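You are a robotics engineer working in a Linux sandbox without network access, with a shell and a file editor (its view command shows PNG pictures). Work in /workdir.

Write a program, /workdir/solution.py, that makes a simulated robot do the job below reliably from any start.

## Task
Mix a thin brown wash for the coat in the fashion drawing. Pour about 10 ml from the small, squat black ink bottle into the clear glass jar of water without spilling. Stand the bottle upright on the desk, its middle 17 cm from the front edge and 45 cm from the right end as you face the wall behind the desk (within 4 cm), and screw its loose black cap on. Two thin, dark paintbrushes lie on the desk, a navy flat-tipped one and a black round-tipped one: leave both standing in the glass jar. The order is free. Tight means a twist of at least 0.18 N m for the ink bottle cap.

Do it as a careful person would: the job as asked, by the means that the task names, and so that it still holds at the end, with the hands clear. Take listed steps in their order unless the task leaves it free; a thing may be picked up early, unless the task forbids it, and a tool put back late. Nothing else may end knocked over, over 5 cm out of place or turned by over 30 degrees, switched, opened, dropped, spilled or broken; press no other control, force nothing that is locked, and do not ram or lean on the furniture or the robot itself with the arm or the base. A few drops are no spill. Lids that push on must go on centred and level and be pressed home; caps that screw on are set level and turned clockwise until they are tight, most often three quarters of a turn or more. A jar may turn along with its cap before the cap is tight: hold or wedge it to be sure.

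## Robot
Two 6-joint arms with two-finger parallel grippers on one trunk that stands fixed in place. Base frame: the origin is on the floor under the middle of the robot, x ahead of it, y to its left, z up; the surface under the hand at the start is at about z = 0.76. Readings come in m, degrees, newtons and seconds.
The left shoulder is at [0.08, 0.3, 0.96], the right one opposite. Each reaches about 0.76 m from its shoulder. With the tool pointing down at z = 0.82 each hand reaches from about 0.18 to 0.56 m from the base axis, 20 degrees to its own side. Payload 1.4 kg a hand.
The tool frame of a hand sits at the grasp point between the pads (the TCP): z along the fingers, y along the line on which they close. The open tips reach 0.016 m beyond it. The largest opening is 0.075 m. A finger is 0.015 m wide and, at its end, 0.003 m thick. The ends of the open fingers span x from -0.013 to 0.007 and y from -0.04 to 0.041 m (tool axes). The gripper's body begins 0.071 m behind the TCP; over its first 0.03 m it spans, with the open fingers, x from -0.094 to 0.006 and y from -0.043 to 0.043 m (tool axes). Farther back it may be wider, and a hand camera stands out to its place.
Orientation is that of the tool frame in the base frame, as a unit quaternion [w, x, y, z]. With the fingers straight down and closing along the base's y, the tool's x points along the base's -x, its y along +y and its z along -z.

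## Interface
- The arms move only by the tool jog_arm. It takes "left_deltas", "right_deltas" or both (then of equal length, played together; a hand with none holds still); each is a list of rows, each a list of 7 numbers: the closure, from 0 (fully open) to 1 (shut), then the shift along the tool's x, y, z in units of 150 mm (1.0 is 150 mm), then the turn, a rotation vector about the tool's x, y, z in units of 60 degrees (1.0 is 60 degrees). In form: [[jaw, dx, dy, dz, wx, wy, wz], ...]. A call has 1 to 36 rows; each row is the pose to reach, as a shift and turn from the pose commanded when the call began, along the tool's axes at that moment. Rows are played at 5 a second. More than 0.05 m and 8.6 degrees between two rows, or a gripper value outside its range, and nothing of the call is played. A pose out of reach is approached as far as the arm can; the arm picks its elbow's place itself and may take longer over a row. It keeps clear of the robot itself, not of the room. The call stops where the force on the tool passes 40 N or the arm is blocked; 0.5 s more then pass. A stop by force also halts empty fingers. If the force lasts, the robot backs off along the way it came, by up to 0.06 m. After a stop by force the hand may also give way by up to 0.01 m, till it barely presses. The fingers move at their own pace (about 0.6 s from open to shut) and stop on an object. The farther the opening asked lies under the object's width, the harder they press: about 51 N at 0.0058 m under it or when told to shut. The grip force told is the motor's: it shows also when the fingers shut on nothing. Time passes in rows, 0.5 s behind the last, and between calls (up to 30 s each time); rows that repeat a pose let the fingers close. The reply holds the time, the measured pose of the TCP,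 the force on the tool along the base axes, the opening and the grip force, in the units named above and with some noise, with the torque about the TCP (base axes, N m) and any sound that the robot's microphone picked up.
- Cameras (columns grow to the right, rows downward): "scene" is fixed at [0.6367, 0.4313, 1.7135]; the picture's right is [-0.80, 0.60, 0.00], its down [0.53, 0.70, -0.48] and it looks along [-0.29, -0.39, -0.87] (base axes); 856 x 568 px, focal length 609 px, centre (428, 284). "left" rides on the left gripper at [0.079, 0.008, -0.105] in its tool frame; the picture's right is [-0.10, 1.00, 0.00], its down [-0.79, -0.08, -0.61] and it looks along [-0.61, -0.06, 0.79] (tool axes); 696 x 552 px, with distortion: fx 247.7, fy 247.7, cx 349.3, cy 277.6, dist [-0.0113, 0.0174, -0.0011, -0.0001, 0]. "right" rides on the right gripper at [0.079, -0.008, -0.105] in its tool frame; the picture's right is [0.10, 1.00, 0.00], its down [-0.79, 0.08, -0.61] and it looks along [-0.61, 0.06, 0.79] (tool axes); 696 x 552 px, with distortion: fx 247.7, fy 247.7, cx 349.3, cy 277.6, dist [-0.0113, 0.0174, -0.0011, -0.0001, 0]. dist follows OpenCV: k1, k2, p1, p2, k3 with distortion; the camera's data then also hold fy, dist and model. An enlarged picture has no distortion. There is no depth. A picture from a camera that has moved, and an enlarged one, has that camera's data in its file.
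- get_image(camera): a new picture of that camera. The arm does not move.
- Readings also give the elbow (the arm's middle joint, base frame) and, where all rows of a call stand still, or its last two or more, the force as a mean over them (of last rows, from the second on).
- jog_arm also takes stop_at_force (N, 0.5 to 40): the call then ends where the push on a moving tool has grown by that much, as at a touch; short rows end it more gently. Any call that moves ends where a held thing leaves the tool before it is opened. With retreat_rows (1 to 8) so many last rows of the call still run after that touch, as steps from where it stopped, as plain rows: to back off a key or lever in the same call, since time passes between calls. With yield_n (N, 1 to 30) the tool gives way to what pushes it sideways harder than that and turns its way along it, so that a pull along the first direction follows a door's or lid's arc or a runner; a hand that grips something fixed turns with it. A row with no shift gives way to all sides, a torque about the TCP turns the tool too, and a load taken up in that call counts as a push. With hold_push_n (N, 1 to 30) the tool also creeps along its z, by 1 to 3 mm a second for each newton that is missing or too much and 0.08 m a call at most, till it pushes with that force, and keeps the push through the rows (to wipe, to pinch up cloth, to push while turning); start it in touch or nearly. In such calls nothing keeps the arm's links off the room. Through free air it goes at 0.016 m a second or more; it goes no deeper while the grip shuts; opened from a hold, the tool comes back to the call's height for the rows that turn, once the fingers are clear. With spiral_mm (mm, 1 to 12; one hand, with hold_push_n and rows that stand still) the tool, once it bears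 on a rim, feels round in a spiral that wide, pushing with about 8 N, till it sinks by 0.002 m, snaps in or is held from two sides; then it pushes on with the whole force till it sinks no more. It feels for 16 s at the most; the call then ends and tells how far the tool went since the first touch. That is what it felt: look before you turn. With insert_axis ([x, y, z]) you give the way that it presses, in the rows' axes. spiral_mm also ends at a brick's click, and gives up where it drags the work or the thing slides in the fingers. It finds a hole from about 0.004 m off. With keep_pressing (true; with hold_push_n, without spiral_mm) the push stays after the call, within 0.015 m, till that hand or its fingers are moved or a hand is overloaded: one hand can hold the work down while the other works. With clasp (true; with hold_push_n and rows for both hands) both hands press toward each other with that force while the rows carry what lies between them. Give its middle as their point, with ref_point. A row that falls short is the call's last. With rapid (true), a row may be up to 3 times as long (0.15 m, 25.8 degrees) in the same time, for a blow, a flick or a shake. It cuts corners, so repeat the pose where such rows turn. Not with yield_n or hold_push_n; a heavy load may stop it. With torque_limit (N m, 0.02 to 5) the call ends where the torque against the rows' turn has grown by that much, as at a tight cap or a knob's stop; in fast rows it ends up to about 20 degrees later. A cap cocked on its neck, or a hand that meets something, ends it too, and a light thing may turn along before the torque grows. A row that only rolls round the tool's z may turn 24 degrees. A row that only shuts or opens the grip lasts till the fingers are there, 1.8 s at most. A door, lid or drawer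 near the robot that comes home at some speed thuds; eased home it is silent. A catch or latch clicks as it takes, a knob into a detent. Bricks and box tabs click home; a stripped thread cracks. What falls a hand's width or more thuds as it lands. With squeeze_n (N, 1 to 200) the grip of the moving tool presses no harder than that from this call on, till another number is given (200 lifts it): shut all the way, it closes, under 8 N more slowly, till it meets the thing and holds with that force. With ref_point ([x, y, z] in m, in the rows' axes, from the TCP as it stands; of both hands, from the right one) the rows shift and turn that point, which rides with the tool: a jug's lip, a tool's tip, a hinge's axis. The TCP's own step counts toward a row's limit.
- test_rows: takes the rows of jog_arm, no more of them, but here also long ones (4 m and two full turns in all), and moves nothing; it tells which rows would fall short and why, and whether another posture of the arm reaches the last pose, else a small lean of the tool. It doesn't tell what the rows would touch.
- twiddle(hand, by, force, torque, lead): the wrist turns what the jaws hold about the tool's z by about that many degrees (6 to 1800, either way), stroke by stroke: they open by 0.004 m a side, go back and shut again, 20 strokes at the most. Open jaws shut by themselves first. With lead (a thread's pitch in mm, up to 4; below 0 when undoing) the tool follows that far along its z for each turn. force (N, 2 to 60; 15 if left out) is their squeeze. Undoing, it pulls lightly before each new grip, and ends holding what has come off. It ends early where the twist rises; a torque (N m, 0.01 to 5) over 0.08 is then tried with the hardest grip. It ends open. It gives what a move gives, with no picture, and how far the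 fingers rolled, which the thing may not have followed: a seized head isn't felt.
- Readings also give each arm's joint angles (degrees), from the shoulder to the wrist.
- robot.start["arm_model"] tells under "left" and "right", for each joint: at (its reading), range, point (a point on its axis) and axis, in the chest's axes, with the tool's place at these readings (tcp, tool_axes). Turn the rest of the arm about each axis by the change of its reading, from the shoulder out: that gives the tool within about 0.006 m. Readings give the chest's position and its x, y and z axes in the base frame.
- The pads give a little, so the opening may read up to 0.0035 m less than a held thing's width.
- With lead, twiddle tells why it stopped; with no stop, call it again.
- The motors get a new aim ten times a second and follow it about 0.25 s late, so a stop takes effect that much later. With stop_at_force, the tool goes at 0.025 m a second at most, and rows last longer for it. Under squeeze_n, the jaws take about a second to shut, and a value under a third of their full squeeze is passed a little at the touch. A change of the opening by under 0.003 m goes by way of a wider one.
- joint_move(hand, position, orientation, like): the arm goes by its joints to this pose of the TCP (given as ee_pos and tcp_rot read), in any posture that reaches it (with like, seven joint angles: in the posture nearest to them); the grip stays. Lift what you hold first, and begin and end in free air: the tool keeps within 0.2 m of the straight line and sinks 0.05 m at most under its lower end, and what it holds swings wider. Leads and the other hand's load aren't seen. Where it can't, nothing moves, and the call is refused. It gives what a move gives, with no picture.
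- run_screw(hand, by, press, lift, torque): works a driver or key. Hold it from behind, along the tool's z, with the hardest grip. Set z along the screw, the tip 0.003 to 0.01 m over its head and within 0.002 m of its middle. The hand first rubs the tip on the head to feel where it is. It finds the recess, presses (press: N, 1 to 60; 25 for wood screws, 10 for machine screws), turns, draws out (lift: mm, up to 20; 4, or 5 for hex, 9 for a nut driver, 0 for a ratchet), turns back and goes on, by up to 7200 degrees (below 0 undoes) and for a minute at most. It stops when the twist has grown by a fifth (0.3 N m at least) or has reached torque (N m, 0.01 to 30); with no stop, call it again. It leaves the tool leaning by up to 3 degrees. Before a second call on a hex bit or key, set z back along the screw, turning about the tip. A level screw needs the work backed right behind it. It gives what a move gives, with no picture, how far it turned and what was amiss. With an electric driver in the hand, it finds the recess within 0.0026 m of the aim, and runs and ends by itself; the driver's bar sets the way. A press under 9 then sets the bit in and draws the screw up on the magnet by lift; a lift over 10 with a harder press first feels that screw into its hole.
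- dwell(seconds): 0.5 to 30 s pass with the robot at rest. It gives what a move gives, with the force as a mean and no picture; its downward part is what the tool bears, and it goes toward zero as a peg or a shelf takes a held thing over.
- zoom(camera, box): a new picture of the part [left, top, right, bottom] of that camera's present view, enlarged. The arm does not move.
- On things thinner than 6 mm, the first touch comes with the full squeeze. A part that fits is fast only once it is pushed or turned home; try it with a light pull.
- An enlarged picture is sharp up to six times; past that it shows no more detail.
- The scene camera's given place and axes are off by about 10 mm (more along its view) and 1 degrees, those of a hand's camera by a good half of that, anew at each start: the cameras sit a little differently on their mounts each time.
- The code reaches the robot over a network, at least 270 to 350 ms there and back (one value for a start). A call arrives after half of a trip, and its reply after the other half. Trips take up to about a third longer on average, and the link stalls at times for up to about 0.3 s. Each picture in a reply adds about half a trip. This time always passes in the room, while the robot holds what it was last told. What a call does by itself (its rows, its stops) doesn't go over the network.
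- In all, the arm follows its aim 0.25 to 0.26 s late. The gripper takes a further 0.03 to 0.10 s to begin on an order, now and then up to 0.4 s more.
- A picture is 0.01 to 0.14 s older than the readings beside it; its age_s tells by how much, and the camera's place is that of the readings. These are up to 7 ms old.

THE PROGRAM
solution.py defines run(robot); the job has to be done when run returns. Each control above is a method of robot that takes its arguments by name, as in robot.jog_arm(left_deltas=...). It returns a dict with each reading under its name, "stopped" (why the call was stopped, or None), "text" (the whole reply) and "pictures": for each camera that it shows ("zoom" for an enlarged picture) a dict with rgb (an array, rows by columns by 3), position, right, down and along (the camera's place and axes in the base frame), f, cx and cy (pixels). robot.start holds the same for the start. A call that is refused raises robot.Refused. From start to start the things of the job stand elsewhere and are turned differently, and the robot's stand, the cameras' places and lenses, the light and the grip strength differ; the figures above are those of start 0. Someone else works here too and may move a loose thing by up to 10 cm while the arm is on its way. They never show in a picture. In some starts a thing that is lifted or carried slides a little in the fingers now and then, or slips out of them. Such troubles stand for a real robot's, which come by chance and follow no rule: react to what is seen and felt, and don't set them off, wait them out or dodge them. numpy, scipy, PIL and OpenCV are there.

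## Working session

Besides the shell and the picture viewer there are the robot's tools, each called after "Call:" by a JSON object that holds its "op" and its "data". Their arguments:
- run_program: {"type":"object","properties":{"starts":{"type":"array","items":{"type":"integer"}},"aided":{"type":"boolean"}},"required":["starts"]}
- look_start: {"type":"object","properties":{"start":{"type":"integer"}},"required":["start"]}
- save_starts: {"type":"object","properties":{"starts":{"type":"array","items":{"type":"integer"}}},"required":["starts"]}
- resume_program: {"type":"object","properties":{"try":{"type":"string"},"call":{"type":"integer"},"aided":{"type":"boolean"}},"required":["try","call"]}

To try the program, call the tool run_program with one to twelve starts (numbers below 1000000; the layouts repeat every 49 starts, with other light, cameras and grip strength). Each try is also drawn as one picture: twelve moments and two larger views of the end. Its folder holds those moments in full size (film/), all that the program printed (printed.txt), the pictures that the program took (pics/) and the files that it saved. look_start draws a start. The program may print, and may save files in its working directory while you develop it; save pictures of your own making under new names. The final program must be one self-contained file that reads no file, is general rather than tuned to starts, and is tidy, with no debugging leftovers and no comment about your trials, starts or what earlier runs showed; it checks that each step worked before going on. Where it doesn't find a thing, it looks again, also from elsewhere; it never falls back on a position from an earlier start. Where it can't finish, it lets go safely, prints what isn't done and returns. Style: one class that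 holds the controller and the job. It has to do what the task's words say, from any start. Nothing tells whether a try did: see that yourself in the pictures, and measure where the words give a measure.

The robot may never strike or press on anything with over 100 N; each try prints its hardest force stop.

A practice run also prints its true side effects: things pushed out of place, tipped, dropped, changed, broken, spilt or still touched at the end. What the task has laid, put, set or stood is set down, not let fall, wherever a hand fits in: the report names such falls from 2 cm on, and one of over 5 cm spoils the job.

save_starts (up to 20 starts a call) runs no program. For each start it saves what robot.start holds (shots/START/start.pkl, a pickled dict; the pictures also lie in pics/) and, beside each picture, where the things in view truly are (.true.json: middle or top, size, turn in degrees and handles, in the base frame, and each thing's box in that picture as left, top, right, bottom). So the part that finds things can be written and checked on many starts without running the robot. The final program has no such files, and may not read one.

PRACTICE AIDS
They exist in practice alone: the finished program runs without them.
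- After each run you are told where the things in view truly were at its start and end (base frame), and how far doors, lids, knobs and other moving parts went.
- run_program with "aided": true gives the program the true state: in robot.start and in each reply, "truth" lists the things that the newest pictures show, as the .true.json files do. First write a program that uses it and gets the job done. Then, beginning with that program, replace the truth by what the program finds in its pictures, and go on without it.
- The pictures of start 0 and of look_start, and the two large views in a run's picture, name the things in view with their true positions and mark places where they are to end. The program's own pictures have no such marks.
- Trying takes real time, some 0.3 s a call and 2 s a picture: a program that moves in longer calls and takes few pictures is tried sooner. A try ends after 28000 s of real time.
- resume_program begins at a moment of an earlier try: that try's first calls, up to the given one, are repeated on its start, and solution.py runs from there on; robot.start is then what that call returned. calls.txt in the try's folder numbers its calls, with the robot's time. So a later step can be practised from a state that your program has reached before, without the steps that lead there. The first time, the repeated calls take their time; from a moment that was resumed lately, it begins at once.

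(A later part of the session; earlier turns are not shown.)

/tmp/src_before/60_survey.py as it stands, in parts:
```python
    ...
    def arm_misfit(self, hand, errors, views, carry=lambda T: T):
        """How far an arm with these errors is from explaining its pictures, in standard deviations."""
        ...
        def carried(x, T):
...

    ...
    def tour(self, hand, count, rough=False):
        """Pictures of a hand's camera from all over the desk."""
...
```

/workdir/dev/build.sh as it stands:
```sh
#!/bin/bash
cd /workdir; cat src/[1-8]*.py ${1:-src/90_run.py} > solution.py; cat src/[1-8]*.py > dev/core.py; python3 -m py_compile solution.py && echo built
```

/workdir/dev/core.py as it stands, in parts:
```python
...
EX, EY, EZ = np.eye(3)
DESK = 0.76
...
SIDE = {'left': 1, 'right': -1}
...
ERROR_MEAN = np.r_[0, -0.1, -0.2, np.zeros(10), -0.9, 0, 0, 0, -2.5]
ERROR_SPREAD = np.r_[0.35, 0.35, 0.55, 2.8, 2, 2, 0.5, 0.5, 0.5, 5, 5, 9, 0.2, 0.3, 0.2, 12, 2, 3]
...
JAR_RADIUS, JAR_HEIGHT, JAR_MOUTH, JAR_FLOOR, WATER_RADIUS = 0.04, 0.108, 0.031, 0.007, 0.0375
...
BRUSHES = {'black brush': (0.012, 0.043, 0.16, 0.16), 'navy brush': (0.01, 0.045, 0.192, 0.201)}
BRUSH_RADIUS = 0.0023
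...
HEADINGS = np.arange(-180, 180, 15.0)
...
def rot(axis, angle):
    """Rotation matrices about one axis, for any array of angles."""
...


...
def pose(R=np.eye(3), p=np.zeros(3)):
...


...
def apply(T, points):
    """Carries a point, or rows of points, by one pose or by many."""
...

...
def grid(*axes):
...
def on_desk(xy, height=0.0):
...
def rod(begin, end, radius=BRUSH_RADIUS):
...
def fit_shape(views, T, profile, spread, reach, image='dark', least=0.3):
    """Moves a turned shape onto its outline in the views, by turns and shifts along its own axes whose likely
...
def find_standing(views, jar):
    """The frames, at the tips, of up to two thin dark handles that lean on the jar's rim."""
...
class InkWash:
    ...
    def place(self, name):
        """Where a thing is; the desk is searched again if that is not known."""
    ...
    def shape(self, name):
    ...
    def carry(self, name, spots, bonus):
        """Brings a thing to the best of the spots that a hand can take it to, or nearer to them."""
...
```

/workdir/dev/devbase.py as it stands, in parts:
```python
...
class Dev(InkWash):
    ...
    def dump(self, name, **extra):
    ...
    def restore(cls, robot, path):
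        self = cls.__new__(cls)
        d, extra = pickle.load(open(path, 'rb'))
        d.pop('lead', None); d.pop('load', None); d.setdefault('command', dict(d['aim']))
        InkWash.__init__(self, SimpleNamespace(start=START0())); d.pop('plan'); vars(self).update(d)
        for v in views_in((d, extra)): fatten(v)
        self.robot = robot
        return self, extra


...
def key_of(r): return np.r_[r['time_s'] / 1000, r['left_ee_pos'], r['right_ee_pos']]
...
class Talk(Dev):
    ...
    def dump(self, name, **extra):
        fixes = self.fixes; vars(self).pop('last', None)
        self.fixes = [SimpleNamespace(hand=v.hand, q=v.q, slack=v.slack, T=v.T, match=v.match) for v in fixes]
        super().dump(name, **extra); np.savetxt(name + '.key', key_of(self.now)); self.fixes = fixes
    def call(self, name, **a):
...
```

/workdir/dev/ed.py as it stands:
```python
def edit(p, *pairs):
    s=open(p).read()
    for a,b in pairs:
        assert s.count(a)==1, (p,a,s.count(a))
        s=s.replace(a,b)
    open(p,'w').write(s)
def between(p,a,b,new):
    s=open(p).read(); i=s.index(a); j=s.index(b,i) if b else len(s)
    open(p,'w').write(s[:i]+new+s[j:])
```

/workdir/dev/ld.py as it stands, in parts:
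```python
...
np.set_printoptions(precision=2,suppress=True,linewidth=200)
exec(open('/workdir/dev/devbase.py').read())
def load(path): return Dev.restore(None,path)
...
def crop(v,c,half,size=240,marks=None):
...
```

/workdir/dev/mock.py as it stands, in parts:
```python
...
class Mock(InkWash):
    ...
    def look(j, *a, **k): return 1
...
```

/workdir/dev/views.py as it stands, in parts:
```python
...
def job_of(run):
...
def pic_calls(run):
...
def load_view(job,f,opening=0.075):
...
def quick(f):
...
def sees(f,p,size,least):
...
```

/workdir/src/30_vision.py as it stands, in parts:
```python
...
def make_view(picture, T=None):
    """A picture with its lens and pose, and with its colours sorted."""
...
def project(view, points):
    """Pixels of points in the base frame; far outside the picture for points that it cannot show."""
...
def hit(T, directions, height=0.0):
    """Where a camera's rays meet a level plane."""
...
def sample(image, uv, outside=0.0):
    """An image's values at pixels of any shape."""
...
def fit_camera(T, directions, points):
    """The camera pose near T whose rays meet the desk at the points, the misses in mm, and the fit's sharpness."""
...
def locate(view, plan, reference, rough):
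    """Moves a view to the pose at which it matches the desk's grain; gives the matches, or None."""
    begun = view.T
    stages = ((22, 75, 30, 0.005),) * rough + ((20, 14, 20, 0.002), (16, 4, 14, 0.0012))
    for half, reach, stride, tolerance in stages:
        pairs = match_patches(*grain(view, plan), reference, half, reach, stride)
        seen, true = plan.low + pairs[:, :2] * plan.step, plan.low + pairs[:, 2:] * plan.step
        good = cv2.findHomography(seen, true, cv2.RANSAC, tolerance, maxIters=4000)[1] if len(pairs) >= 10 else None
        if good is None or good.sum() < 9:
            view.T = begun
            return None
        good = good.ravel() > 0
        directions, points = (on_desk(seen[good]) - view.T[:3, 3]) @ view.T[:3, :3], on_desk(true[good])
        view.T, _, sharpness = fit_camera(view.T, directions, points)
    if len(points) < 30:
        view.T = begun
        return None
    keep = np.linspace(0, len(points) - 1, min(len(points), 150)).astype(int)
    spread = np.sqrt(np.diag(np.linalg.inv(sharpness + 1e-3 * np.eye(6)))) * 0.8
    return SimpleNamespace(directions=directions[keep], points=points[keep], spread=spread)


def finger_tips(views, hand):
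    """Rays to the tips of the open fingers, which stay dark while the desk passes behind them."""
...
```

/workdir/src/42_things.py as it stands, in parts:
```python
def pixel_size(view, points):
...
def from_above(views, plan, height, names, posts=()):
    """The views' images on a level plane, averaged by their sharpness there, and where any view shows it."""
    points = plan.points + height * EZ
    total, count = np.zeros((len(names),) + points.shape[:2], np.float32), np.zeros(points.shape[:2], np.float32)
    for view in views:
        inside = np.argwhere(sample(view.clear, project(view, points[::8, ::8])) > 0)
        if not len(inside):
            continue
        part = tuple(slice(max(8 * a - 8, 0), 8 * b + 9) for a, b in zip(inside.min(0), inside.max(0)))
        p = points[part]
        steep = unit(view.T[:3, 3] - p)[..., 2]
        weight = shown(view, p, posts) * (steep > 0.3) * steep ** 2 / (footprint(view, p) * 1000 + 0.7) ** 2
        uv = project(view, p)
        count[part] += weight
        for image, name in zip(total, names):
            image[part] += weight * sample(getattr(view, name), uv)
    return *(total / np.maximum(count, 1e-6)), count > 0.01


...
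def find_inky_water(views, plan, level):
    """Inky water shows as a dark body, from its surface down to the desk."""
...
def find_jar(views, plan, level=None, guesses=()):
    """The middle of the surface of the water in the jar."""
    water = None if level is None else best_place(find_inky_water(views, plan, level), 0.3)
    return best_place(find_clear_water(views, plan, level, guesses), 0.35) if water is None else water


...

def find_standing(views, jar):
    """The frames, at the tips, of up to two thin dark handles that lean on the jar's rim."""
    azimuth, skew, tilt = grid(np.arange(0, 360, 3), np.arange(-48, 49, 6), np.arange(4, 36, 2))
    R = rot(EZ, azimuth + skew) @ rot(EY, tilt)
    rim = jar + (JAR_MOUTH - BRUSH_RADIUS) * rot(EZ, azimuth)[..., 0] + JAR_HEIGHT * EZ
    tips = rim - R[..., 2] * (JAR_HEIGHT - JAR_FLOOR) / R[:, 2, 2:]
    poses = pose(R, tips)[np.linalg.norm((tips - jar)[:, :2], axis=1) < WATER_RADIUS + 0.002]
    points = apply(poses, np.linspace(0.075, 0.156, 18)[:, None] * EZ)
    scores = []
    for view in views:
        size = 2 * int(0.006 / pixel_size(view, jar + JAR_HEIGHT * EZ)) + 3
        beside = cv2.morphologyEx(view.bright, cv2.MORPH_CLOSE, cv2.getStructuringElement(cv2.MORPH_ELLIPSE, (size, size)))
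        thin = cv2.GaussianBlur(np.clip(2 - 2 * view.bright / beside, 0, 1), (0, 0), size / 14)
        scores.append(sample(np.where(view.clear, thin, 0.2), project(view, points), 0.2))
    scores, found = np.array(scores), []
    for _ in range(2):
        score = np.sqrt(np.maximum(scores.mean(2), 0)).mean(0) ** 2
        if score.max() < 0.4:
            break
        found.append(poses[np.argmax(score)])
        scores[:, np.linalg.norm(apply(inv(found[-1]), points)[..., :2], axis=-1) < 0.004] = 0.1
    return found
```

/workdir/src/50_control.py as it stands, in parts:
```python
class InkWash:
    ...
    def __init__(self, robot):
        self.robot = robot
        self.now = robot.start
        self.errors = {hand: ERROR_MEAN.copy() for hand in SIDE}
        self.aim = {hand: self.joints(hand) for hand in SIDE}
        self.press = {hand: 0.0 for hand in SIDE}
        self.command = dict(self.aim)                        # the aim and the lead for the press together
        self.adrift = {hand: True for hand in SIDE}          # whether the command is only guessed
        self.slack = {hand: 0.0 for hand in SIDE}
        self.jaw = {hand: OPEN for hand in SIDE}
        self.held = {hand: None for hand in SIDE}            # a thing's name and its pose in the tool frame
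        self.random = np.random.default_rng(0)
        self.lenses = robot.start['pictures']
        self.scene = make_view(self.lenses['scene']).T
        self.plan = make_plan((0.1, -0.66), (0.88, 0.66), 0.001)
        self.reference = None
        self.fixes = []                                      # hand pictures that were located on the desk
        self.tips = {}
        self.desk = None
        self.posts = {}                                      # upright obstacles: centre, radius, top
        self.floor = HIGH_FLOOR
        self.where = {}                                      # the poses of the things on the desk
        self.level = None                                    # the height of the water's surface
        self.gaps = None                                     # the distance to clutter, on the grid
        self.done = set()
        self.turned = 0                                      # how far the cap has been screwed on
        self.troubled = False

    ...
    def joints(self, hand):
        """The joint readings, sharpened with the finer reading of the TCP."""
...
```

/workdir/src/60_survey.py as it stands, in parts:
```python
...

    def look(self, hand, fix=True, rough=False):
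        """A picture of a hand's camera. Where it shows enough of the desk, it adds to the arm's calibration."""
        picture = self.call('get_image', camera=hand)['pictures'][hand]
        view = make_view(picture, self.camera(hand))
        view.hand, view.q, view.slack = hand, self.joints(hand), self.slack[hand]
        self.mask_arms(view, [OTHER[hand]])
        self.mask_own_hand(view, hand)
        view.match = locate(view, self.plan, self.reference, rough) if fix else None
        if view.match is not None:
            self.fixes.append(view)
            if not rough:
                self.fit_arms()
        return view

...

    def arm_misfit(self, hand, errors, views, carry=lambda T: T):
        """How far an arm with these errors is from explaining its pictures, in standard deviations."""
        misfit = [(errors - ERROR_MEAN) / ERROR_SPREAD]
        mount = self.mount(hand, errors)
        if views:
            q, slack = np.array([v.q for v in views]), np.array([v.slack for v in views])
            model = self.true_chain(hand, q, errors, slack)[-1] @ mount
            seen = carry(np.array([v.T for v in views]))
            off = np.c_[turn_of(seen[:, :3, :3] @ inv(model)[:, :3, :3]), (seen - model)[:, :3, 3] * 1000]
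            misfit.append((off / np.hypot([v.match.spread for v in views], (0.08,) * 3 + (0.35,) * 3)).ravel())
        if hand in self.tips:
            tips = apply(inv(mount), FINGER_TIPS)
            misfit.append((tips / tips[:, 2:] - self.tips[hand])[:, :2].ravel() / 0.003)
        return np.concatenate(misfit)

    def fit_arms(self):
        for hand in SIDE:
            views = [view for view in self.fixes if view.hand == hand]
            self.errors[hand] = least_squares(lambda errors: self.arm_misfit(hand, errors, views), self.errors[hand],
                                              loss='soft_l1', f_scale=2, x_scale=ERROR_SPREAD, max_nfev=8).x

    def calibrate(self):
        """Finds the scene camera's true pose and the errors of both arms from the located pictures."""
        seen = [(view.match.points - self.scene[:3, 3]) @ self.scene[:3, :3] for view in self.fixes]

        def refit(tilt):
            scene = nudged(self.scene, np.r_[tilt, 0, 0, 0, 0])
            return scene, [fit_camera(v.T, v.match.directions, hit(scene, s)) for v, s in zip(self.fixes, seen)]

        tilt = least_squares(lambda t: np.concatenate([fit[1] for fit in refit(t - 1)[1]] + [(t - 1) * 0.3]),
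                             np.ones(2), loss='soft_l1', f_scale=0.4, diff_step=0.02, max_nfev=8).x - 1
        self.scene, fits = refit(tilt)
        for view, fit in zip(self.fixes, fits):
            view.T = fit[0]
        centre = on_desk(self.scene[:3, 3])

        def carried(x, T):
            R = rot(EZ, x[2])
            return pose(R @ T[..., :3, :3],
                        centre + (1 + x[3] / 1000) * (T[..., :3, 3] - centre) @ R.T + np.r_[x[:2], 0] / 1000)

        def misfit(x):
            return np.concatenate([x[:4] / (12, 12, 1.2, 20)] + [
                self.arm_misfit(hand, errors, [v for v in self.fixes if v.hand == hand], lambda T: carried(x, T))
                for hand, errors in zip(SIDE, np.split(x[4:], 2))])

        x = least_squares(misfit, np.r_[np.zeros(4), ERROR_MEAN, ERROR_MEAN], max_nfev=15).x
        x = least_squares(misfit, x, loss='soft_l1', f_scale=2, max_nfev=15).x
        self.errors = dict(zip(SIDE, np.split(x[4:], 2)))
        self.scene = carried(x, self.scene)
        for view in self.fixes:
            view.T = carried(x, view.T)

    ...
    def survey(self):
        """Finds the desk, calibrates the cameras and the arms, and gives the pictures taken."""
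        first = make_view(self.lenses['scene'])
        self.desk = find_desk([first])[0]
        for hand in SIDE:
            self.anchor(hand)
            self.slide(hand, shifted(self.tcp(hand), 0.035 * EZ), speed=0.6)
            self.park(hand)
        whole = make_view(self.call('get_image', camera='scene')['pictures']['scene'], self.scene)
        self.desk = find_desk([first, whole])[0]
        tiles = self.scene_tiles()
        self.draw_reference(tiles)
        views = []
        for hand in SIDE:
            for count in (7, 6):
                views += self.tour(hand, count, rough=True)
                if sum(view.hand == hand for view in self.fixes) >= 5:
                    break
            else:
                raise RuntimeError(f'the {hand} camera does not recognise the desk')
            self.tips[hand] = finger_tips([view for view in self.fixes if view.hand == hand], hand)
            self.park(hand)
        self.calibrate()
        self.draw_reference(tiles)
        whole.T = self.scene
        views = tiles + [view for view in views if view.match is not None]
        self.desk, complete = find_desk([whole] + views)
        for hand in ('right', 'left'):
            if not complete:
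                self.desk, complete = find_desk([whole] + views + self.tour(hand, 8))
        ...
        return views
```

```bash
cd /workdir && cat dev/t24.py; grep -n "tip \|close.*bottle held" runs/017_start2/printed.txt | head -20; ls runs/017_start2 | head -30; ls runs/017_start2/film
```

```text
# upright, rectified side view of the jar (plane through its axis, facing the camera); args: run pic pic ...
exec(open('/workdir/dev/ld.py').read())
import json,glob
from mont import mont as M
job,ex=load(glob.glob('/workdir/runs/'+sys.argv[1]+'/tipped*.pkl')[0]); o=OTHER[ex['hand']]
job.now=job.now; C=job.camera(o); jar=job.place('jar'); ims=[]
for f in sys.argv[2:]:
    f='/workdir/runs/'+f
    j=json.load(open(f+'_zoom.json')); j['rgb']=cv2.imread(f+'_zoom.png')[...,::-1]; v=make_view(j,C)
    side=unit(np.cross(EZ,C[:3,3]-jar)); z,x=np.meshgrid(np.arange(0.068,0.040,-0.0001),np.arange(-0.045,0.045,0.0001),indexing='ij')
    im=sample(v.rgb.astype(np.float32),project(v,jar+x[...,None]*side+z[...,None]*EZ))[...,::-1].astype(np.uint8).copy()
    for k in range(0,280,20): cv2.line(im,(0,k),(12,k),(0,255,0)); cv2.line(im,(888,k),(900,k),(0,255,0))
    ims.append(im)
M(ims,'/workdir/view/a.png',2,1.0,sys.argv[2:])
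10:[78 184s] close right bottle held sup 0.87 [-0.3  0.   1.7] [-0.   0.5 -0. ] at [ 0.517 -0.231  0.79 ] tilt 0.7 ([0.518, -0.237, 0.813], 170.0, 0)
12:[81 191s] close right bottle held sup 0.88 [-0.6 -0.   1.9] [0.  0.8 0. ] at [ 0.343 -0.103  0.879] tilt 0.9 ([0.346, -0.108, 0.903], -91.0, 1)
13:[82 197s] tip (np.float64(0.0), 55, 0.6) 54.8 lip [  8.3  -0.1 154.6]
14:[83 197s] close right bottle held sup 0.94 [-0.7 -0.   1.9] [ 0.   0.8 -0. ] at [ 0.44  -0.052  0.895] tilt 54.0 ([0.423, -0.056, 0.909], -90.0, 55)
15:[84 201s] tip (np.float64(0.0), 70, 0.3) 69.5 lip [  7.2  -0.7 145.3]
16:[86 214s] tip (np.float64(0.0), 82, 0.06) 82.0 lip [  7.2  -0.2 136. ]
17:[87 214s] close right bottle held sup 0.67 [0.  0.1 0.9] [-0.   0.3 -0. ] at [ 0.444 -0.052  0.899] tilt 81.7 ([0.422, -0.057, 0.903], -90.0, 82)
18:[89 227s] tip (np.float64(0.0), 90.5, 0.06) 90.2 lip [  7.8   0.2 129.2]
19:[91 240s] tip (np.float64(0.0), 0, 0.6) 0.3 lip [-56.9 -48.5 166. ]
21:[92 240s] close right bottle held sup 0.88 [-0.6 -0.   1.9] [0.  0.7 0. ] at [ 0.341 -0.101  0.88 ] tilt 0.5 ([0.343, -0.105, 0.903], -90.0, 0)
22:[94 245s] close right bottle held sup 0.87 [-0.3 -0.   1.7] [-0.   0.5 -0. ] at [ 0.368 -0.266  0.793] tilt 0.7 ([0.368, -0.271, 0.817], -160.0, 0)
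118:[307 765s] close right bottle held sup 0.98 [-1.1  0.1  0.2] [-0.  -0.3  0. ] at [ 0.351 -0.259  0.79 ] tilt 0.9 ([0.351, -0.262, 0.814], 163.0, 0)
119:[309 773s] close right bottle held sup 0.96 [-1.3  0.   0.3] [-0.  -0.3 -0. ] at [ 0.467 -0.145  0.793] tilt 0.4 ([0.468, -0.151, 0.819], -92.0, 0)
c064_0_bottl.png
c067_0_bottl.png
c078_0_bottl.png
c081_0_bottl.png
c083_0_bottl.png
c087_0_bottl.png
c092_0_bottl.png
c094_0_bottl.png
c102_0_bottl.png
c111_0_cap.png
c120_0_cap.png
c181_0_cap.png
c185_0_cap.png
c191_0_cap.png
c193_0_cap.png
c195_0_cap.png
c204_0_cap.png
c206_0_bottl.png
c208_0_cap.png
c209_0_bottl.png
c225_0_bottl.png
c227_0_bottl.png
c237_0_bottl.png
c244_0_bottl.png
c250_0_bottl.png
c252_0_bottl.png
c288_0_bottl.png
c297_0_bottl.png
c303_0_bottl.png
c307_0_bottl.png
00_0s.png
01_31s.png
02_61s.png
03_100s.png
04_169s.png
05_245s.png
06_303s.png
07_421s.png
08_611s.png
09_798s.png
10_890s.png
11_993s.png
```

```bash
cd /workdir && cat > dev/t30.py <<'E'
exec(open('/workdir/dev/views.py').read())
ims=[];labs=[]
for s in map(int,sys.argv[1:]):
    run=f'/workdir/runs/017_start{s}'; job=job_of(run); jar=job.place('jar'); calls,fs=pic_calls(run)
    sel=[(c[0],f) for c,f in zip(calls,fs) if c[0]>55 and 'zoom' in f and quick(f)['position'][2]>1.45 and sees(f,jar+0.04*EZ,0.06,25)]
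    print([c for c,f in sel])
    for c,f in sel[:4]+sel[-2:]:
        v=load_view(job,f)
        ims.append(crop(v,jar+0.05*EZ,0.06,300,project(v,on_desk(jar+WATER_RADIUS*rot(EZ,HEADINGS)[...,0],job.level-DESK))));labs.append(f'{s} {c}')
        T,sup=fit_shape([v],pose(p=on_desk(jar,job.level-DESK)),rod(-0.0001,0,WATER_RADIUS),(0,0,0,0,0,10),0.005,'pale',0.06); print(s,c,T[2,3],sup)
M(ims,'/workdir/view/a.png',6,1,labs)
E
python3 dev/t30.py 2 4 23
```

```text
[60, 80, 104, 136, 140, 176, 239, 292, 321, 345, 358, 359, 382, 390]
2 60 0.8223466071298795 0.7096774193548386
2 80 0.8223643208246485 0.7258064516129032
2 104 0.8255008260303394 0.7096774193548386
2 136 0.8257333032267211 0.6612903225806451
2 382 0.8255878547917527 0.6290322580645161
2 390 0.8254693249362058 0.6935483870967741
[59, 79, 104, 132, 133, 135, 136, 173, 174, 176, 177, 214, 215, 217, 218, 254, 255, 257, 258, 293, 294, 296, 297, 333, 334, 336, 337, 372, 373, 375, 376]
4 59 0.821207533480622 0.6774193548387096
4 79 0.8212578671771422 0.6612903225806451
4 104 0.8242455158374974 0.7741935483870969
4 132 0.8251959658096746 0.8064516129032259
4 375 0.8250843716053246 0.7580645161290324
4 376 0.8251566162662552 0.8225806451612903
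[60, 75, 106, 182, 244, 268, 276, 277, 311, 312, 314, 351, 352, 354, 393, 394, 396]
23 60 0.8242987584247805 0.9838709677419355
23 75 0.8240998957278511 0.0
23 106 0.8245105273421814 0.7096774193548387
23 182 0.8246082557517743 0.6774193548387096
23 394 0.8272496395817541 0.7258064516129034
23 396 0.8270757526213429 0.7419354838709677
```

View /workdir/view/a.png

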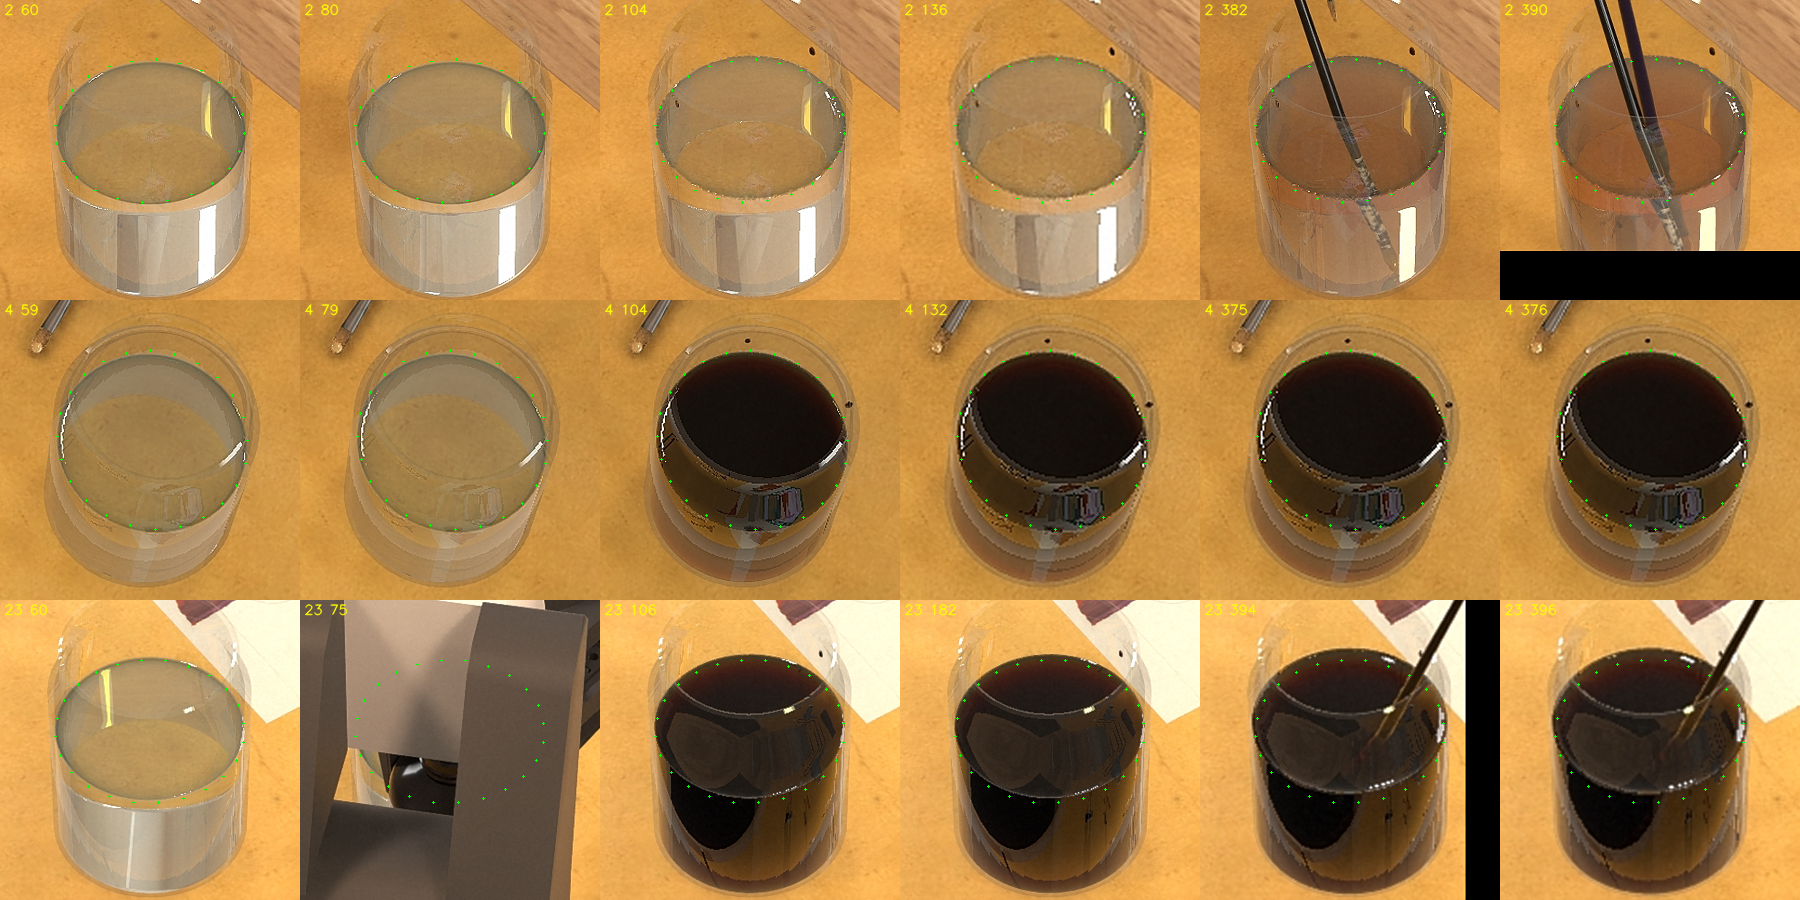

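```bash
cd /workdir && python3 - <<'E'
import sys; sys.path.insert(0,'dev')
from ed import *
edit('src/42_things.py',("find_inky_water(views, plan, level), 0.3)","find_inky_water(views, plan, level), 0.25)"))
edit('src/30_vision.py',
('''"""Moves a view to the pose at which it matches the desk's grain; gives the matches, or None."""''',
 '''"""Moves a view to the pose at which it matches the desk's grain; gives that fix, or None."""'''),
("return SimpleNamespace(directions=directions[keep]","return SimpleNamespace(T=view.T, directions=directions[keep]"))
edit('src/50_control.py',("self.fixes = []                                      # hand pictures that were located on the desk","self.fixes = []                                      # where hand cameras were located against the desk"))
edit('src/60_survey.py',
('''    def look(self, hand, fix=True, rough=False):''','''    def look(self, hand, rough=False):'''),
('''        view.hand, view.q, view.slack = hand, self.joints(hand), self.slack[hand]
''','''        view.hand = hand
'''),
('''        view.match = locate(view, self.plan, self.reference, rough) if fix else None
        if view.match is not None:
            self.fixes.append(view)
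''','''        view.fix = locate(view, self.plan, self.reference, rough)
        if view.fix:
            view.fix.hand, view.fix.q, view.fix.slack = hand, self.joints(hand), self.slack[hand]
            self.fixes.append(view.fix)
'''),
('''    def arm_misfit(self, hand, errors, views, carry=lambda T: T):
        """How far an arm with these errors is from explaining its pictures, in standard deviations."""
        misfit = [(errors - ERROR_MEAN) / ERROR_SPREAD]
        mount = self.mount(hand, errors)
        if views:
            q, slack = np.array([v.q for v in views]), np.array([v.slack for v in views])
''','''    def arm_misfit(self, hand, errors, carry=lambda T: T):
        """How far an arm with these errors is from explaining its camera's fixes, in standard deviations."""
        misfit = [(errors - ERROR_MEAN) / ERROR_SPREAD]
        mount, fixes = self.mount(hand, errors), [fix for fix in self.fixes if fix.hand == hand]
        if fixes:
            q, slack = np.array([fix.q for fix in fixes]), np.array([fix.slack for fix in fixes])
'''),
("carry(np.array([v.T for v in views]))","carry(np.array([fix.T for fix in fixes]))"),
("np.hypot([v.match.spread for v in views],","np.hypot([fix.spread for fix in fixes],"),
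('''            views = [view for view in self.fixes if view.hand == hand]
            self.errors[hand] = least_squares(lambda errors: self.arm_misfit(hand, errors, views), self.errors[hand],''',
'''            self.errors[hand] = least_squares(lambda errors: self.arm_misfit(hand, errors), self.errors[hand],'''),
('''from the located pictures."""
        seen = [(view.match.points - self.scene[:3, 3]) @ self.scene[:3, :3] for view in self.fixes]''',
'''from the fixes."""
        seen = [(fix.points - self.scene[:3, 3]) @ self.scene[:3, :3] for fix in self.fixes]'''),
("[fit_camera(v.T, v.match.directions, hit(scene, s)) for v, s in zip(self.fixes, seen)]","[fit_camera(fix.T, fix.directions, hit(scene, s)) for fix, s in zip(self.fixes, seen)]"),
('''        for view, fit in zip(self.fixes, fits):
            view.T = fit[0]''','''        for fix, fit in zip(self.fixes, fits):
            fix.T = fit[0]'''),
('''            return np.concatenate([x[:4] / (12, 12, 1.2, 20)] + [
                self.arm_misfit(hand, errors, [v for v in self.fixes if v.hand == hand], lambda T: carried(x, T))
                for hand, errors in zip(SIDE, np.split(x[4:], 2))])''',
'''            return np.concatenate([x[:4] / (12, 12, 1.2, 20)] + [self.arm_misfit(hand, errors, lambda T: carried(x, T))
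                                                                 for hand, errors in zip(SIDE, np.split(x[4:], 2))])'''),
('''        for view in self.fixes:
            view.T = carried(x, view.T)''','''        for fix in self.fixes:
            fix.T = carried(x, fix.T)'''),
('''                views += self.tour(hand, count, rough=True)
                if sum(view.hand == hand for view in self.fixes) >= 5:''','''                views += [view for view in self.tour(hand, count, rough=True) if view.fix]
                if sum(view.hand == hand for view in views) >= 5:'''),
("finger_tips([view for view in self.fixes if view.hand == hand], hand)","finger_tips([view for view in views if view.hand == hand], hand)"),
('''        views = tiles + [view for view in views if view.match is not None]
''','''        for view in views:
            view.T = view.fix.T
        views = tiles + views
'''),
('''        first = make_view(self.lenses['scene'])
''','''        first, self.fixes = make_view(self.lenses['scene']), []
'''))
edit('dev/devbase.py',
('''        fixes = self.fixes; vars(self).pop('last', None)
        self.fixes = [SimpleNamespace(hand=v.hand, q=v.q, slack=v.slack, T=v.T, match=v.match) for v in fixes]
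        super().dump(name, **extra); np.savetxt(name + '.key', key_of(self.now)); self.fixes = fixes''',
'''        vars(self).pop('last', None)
        super().dump(name, **extra); np.savetxt(name + '.key', key_of(self.now))'''),
('''        self.robot = robot
        return self, extra''','''        self.fixes = [SimpleNamespace(hand=v.hand, q=v.q, slack=v.slack, T=v.T, **vars(v.match)) if hasattr(v, 'match') else v for v in self.fixes]
        self.robot = robot
        return self, extra'''))
E
grep -n "make_view" -A16 src/30_vision.py | sed -n 12,20p; grep -n "standing\|> stand_brush\|let_go" runs/017_start{2,13,23,25,43}/printed.txt | grep -v "line \|self\." | awk -F: '$2>80' | cut -c1-100; cat dev/mock.py
```

```text
16-    pale = 1 - yellow / desk_level(yellow, desk, 0.75)
17-    return SimpleNamespace(
18-        rgb=rgb, T=T, f=picture['f'], centre=np.array([picture['cx'], picture['cy']]) - 0.5,
19-        dist=np.asarray(picture.get('dist', np.zeros(5)), float), hand=None, clear=np.ones(rgb.shape[:2], bool),
20-        desk=desk, light=np.log(grey), bright=bright, dark=np.clip((0.8 - bright) / 0.5, 0, 1), 
21-        inky=np.clip((0.85 - bright) / 0.25, 0, 1), pale=pale, watery=np.clip(pale / 0.24, 0, 1) * np.clip((0.8 - pale) / 0.15, 0, 1) * (bright > 0.5))
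runs/017_start2/printed.txt:88:[234 615s] > let_go right
runs/017_start2/printed.txt:122:[315 784s] > let_go right
runs/017_start2/printed.txt:126:[319 790s] > stand_brush black brush
runs/017_start2/printed.txt:134:[350 886s] > let_go left
runs/017_start2/printed.txt:135:[358 913s] standing 2
runs/017_start2/printed.txt:137:[358 913s] > stand_brush navy brush
runs/017_start2/printed.txt:145:[383 970s] > let_go right
runs/017_start2/printed.txt:146:[390 990s] standing 2
runs/017_start13/printed.txt:113:[314 703s] > let_go right
runs/017_start13/printed.txt:117:[318 710s] > stand_brush black brush
runs/017_start13/printed.txt:143:[354 801s] > let_go left
runs/017_start13/printed.txt:147:[359 816s] > stand_brush black brush
runs/017_start13/printed.txt:150:[402 940s] standing 0
runs/017_start13/printed.txt:167:[405 946s] > stand_brush black brush
runs/017_start23/printed.txt:101:[243 566s] > stand_brush black brush
runs/017_start23/printed.txt:109:[269 621s] > let_go left
runs/017_start23/printed.txt:110:[276 642s] standing 2
runs/017_start23/printed.txt:112:[276 642s] > stand_brush navy brush
runs/017_start23/printed.txt:134:[309 721s] > stand_brush navy brush
runs/017_start23/printed.txt:151:[349 834s] > stand_brush navy brush
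runs/017_start23/printed.txt:168:[391 985s] > stand_brush navy brush
runs/017_start25/printed.txt:86:[259 585s] > stand_brush black brush
runs/017_start25/printed.txt:94:[288 667s] > let_go left
runs/017_start25/printed.txt:95:[295 688s] standing 2
runs/017_start25/printed.txt:97:[295 688s] > stand_brush navy brush
runs/017_start25/printed.txt:98:[300 704s] standing 2
runs/017_start43/printed.txt:113:[271 600s] > stand_brush black brush
runs/017_start43/printed.txt:123:[309 693s] > let_go left
runs/017_start43/printed.txt:124:[316 711s] standing 2
runs/017_start43/printed.txt:126:[316 711s] > stand_brush navy brush
runs/017_start43/printed.txt:144:[318 719s] > stand_brush navy brush
runs/017_start43/printed.txt:161:[360 843s] > stand_brush navy brush
runs/017_start43/printed.txt:178:[402 999s] > stand_brush navy brush
from ld import *
import core, time, sys, traceback, os
core.bending = lambda hand, q: np.zeros(np.shape(q))
class Refused(Exception): pass
class Fake:
    Refused = Refused
    def __init__(s, st):
        s.start = st; s.q = {}; s.t = 0; s.n = 0; s.op = {h: 0.075 for h in SIDE}; s.width = {h: 0 for h in SIDE}
        for h in SIDE: s.q[h] = qs(st, h)
        s.cmd = dict(s.q); s.watch = None; s.keep = {h: 0 for h in SIDE}
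    def reply(s):
        r = dict(stopped=None, time_s=s.t, text=''); s.n += 1; s.t += 0.4
        for h in SIDE:
            q, k = s.q[h], SIDE[h]
            r[h + '_joint angles'] = [-k * q[0], q[1], 0, q[2], q[3], 90 - k * q[4], -k * q[5]]
            r[h + '_ee_pos'] = forward(h, q)[:3, 3]; r[h + '_opening'] = s.op[h]
            r[h + '_torque'] = -0.6 * forward(h, q)[:3, 2]; r[h + '_force'] = np.zeros(3); r[h + '_finger_force'] = 0
        return r
    def dwell(s, seconds): s.t += seconds; return s.reply()
    def joint_move(s, hand, **a): s.cmd[hand] = s.q[hand]; return s.reply()
    def jog_arm(s, **a):
        for h in SIDE:
            if h + '_deltas' not in a: continue
            rows = np.array(a[h + '_deltas']); assert np.isfinite(rows).all() and 1 <= len(rows) <= 36, rows
            T = pose(turned(rows[:, 4:] * 60), rows[:, 1:4] * 0.15); P = np.r_[np.eye(4)[None], T]
            if np.linalg.norm(np.diff(P[:, :3, 3], axis=0), axis=1).max() > 0.05 or np.linalg.norm(turn_of((inv(P[:-1]) @ P[1:])[:, :3, :3]), axis=1).max() > 8.6: raise Refused('row too long')
            Q = inverse(h, forward(h, s.cmd[h]) @ T); assert np.isfinite(Q).all(), 'unreachable'
            for q in Q: s.q[h] = np.clip(s.q[h], q - 0.75 * FRICTION, q + 0.75 * FRICTION)
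            s.cmd[h] = Q[-1]; s.t += len(rows) / 5 + 0.5
            if rows[-1, 0] < 0.99: s.keep[h] = 0
            s.op[h] = max((1 - rows[-1, 0]) * 0.075, s.width[h], s.keep[h])
            if s.watch: s.watch(h, Q)
        return s.reply()
_g = {}
def gaps0():
    if not _g:
        if os.path.exists('/tmp/gaps0.pkl'): _g.update(pickle.load(open('/tmp/gaps0.pkl', 'rb')))
        else:
            job, ex = survey(2); views = ex['tiles'] + ex['views']; job.desk = find_desk([ex['whole']] + views)[0]
            bare, known = from_above(views, job.plan, 0.004, ('desk',))
            job.take_stock(views)
            _g.update(bare=bare, known=known, desk=job.desk, where=job.where, plan=job.plan); pickle.dump(_g, open('/tmp/gaps0.pkl', 'wb'))
    return _g
class Mock(InkWash):
    def __init__(j, s, change=None):
        super().__init__(Fake(start(s))); j.s = s; j.change = change; j.notes = []; j.least = 1
    def survey(j):
        j.desk = deskT(j.s)
        for h in SIDE: j.anchor(h); j.slide(h, shifted(j.tcp(h), 0.035 * EZ)); j.park(h)
    def take_stock(j, views):
        t = truth(j.s); g = gaps0(); M = j.desk @ inv(g['desk'])
        j.note('jar', pose(p=on_desk(t['jar of clean water']['centre']))); j.note('bottle', pose(p=on_desk(t['ink bottle']['centre'])))
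        j.note('cap', pose(p=on_desk(t['ink bottle cap']['centre']))); j.level = DESK + 0.06
        for n in BRUSHES: j.note(n, M @ g['where'][n])
        P = apply(inv(M), j.plan.points); clutter = sample((g['bare'] < 0.5) & g['known'], cells(g['plan'], P)) > 0.5
        for n, r in (('jar', 0.09), ('bottle', 0.05), ('cap', 0.017)): clutter &= np.linalg.norm(P - g['where'][n][:3, 3], axis=-1) > r
        x, y, _ = np.moveaxis(apply(inv(j.desk), j.plan.points), -1, 0)
        j.gaps = ndimage.distance_transform_edt(~ndimage.binary_opening(clutter) & (x > 0) & (y > 0)).astype(np.float32) * j.plan.step
        j.floor = LOW_FLOOR
        if j.change: j.change(j)
    def look(j, *a, **k): return 1
    def zoom(j, *a, **k): return None
    def look_around(j): pass
    def confirm_jar(j, *a): return 0
    def close_up(j, hand, name, T, *a, **k): return T
    def shut(j, hand, name, width): j.robot.width[hand] = width - 0.001; super().shut(hand, name, width); j.robot.width[hand] = 0; j.robot.keep[hand] = width - 0.001
    def twist(j, hand): return 1
    def tighten_cap(j):
        b = j.best_brace(on_desk(j.place('bottle'))); j.notes.append('brace%.1f%s' % (b[0], (b[1] or '-')[0])); super().tighten_cap()
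    def count_standing(j):
        hand = min(SIDE, key=lambda hand: np.linalg.norm(shoulder(hand) - j.place('jar'))); j.park(OTHER[hand])
        assert j.observe(hand, j.place('jar') + 0.1 * EZ) , 'cannot observe'
        j.park(hand)
        for along in (0.125, 0.14, 0.16):
            p = apply(j.last_dip, along * EZ); p = p + 0.6 * (p - j.place('jar')) * (1, 1, 0); j.posts[f'h{along}'] = (p, 0.006, p[2])
        return 2
    def best_dip(j, hand, held):
        r = super().best_dip(hand, held); j.last_dip = r[1][1] @ held.T; return r
    def pick(j, hand, name, grasp, *a, **k):
        j.notes.append(f"{name[:6]}:{hand[0]}{tilt_of(grasp):.0f}"); return super().pick(hand, name, grasp, *a, **k)
    def drag_cap(j, hand): r = super().drag_cap(hand); j.notes.append(('drag' if r else 'nodrag') + hand[0]); return r
    def attempt(j, step, *a):
        try: step(*a)
        except (RuntimeError, Refused) as e:
            j.notes.append('TROUBLE ' + str(e))
            if os.environ.get('TB'): traceback.print_exc()
            raise SystemError
def go(s, change=None, cls=None):
    j = (cls or Mock)(s, change); t = time.process_time()
    try: j.work()
    except SystemError: pass
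    except Exception: traceback.print_exc()
    b = apply(inv(j.desk), j.where['bottle'][:3, 3]) - GOAL if 'bottle' in j.where else None
    print(s, len(j.done), ' '.join(j.notes), 'calls', j.robot.n, 'T %.0f cpu %.0f' % (j.robot.t, time.process_time() - t), None if b is None else np.round(b[:2] * 1000), flush=True)
    return j
if __name__ == '__main__':
    for s in map(int, sys.argv[1:]): go(s)
```

```bash
cd /workdir && python3 - <<'E'
import sys; sys.path.insert(0,'dev')
from ed import *
edit('src/30_vision.py',('''dark=np.clip((0.8 - bright) / 0.5, 0, 1), 
        inky=np.clip((0.85 - bright) / 0.25, 0, 1), pale=pale, watery=np.clip(pale / 0.24, 0, 1) * np.clip((0.8 - pale) / 0.15, 0, 1) * (bright > 0.5))''',
'''pale=pale,
        dark=np.clip((0.8 - bright) / 0.5, 0, 1), inky=np.clip((0.85 - bright) / 0.25, 0, 1),
        watery=np.clip(pale / 0.24, 0, 1) * np.clip((0.8 - pale) / 0.15, 0, 1) * (bright > 0.5))'''))
E
dev/build.sh
cat > dev/t31.py <<'E'
exec(open('/workdir/dev/views.py').read())
CASES=[(2,358,1),(2,390,2),(13,402,0),(23,276,1),(25,295,1),(43,316,1)]
def pair(s,n):
    run=f'/workdir/runs/017_start{s}'; job=job_of(run); calls,fs=pic_calls(run)
    k=[i for i,c in enumerate(calls) if c[0]<=n][-2:]
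    return job,[load_view(job,fs[i]) for i in k]
if __name__=='__main__':
  ims=[];labs=[]
  for s,n,true in CASES:
    job,views=pair(s,n); jar=job.place('jar'); found=find_standing(views,jar)
    for v in views:
        m=np.concatenate([project(v,apply(T,np.linspace(0,0.2,21)[:,None]*EZ)) for T in found]) if found else None
        ims.append(crop(v,jar+0.1*EZ,0.12,440,m));labs.append(f'{s} {n} {true} {len(found)}')
  M(ims,'/workdir/view/a.png',4,1,labs)
E
python3 dev/t31.py
```

```text
built
```

View /workdir/view/a.png

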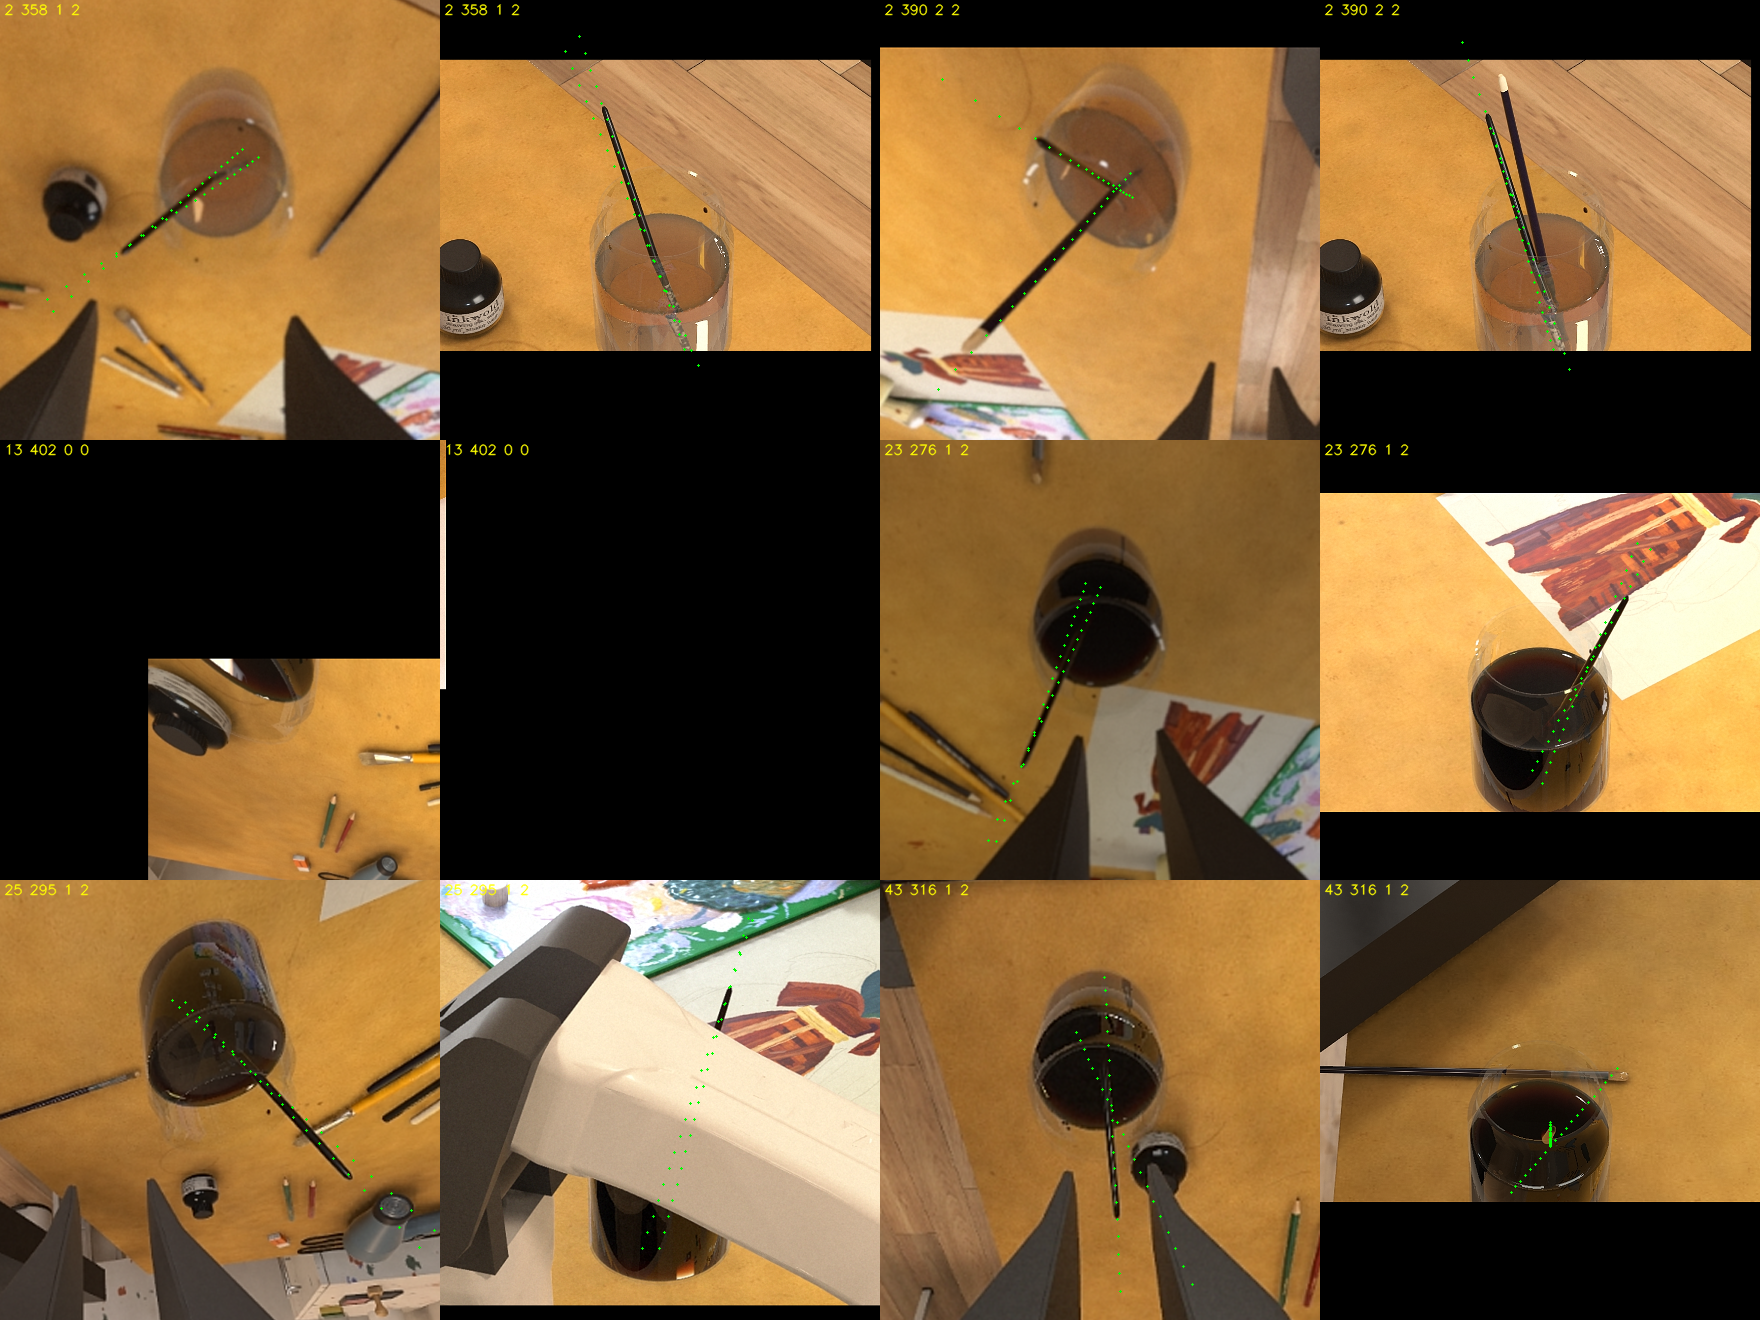

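```bash
cd /workdir && python3 - <<'E'
import sys; sys.path.insert(0,'dev')
from ed import *
between('src/42_things.py','def find_standing(',None,'''def find_standing(views, jar, name):
    """The frame of a brush that stands in the jar, leaning on the rim; it is known by how far its handle reaches."""
    azimuth, skew, tilt = grid(np.arange(0, 360, 3), np.arange(-48, 49, 4), np.arange(4, 36, 1.0))
    R = rot(EZ, azimuth + skew) @ rot(EY, tilt)
    rim = jar + (JAR_MOUTH - BRUSH_RADIUS) * rot(EZ, azimuth)[..., 0] + JAR_HEIGHT * EZ
    tips = rim - R[..., 2] * (JAR_HEIGHT - JAR_FLOOR) / R[:, 2, 2:]
    poses = pose(R, tips)[np.linalg.norm((tips - jar)[:, :2], axis=1) < WATER_RADIUS + 0.002]
    points = apply(poses, (BRUSHES[name][2] - np.linspace(0.005, 0.05, 12))[:, None] * EZ)
    score = np.zeros(points.shape[:2])
    for view in views:
        size = 2 * int(0.006 / pixel_size(view, jar + 0.15 * EZ)) + 3
        disc = cv2.getStructuringElement(cv2.MORPH_ELLIPSE, (size, size))
        beside = cv2.morphologyEx(view.bright, cv2.MORPH_CLOSE, disc)
        thin = cv2.dilate(np.clip(2.5 - 3 * view.bright / beside, 0, 1), np.ones((size // 4,) * 2))
        sign = (2 * cv2.GaussianBlur(thin, (0, 0), size / 10) - 1) * (view.clear & (beside > 0.45))
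        score += sample(sign, project(view, points))
    score = np.minimum(score[:, :6].mean(1), score[:, 6:].mean(1))
    return poses[np.argmax(score)] if score.max() > 0.6 else None
''')
s=open('dev/t31.py').read()
s=s.replace("found=find_standing(views,jar)","found=[find_standing(views,jar,n) for n in BRUSHES]; print(s,n,true,SC[-2:]); found=[T for T in found if T is not None]").replace("CASES=[","import core,inspect\nSC=[]\nexec(inspect.getsource(core.find_standing).replace('    return poses[','    SC.append(round(score.max(),2)); return poses['))\nCASES=[")
open('dev/t31.py','w').write(s)
E
dev/build.sh; time python3 dev/t31.py
```

```text
built
2 358 1 [np.float64(1.94), np.float64(0.17)]
2 390 2 [np.float64(1.94), np.float64(1.37)]
13 402 0 [np.float64(0.04), np.float64(0.0)]
23 276 1 [np.float64(1.92), np.float64(0.81)]
25 295 1 [np.float64(0.25), np.float64(0.97)]
43 316 1 [np.float64(1.67), np.float64(0.21)]
real	0m4.087s
user	0m3.818s
sys	0m0.527s
```

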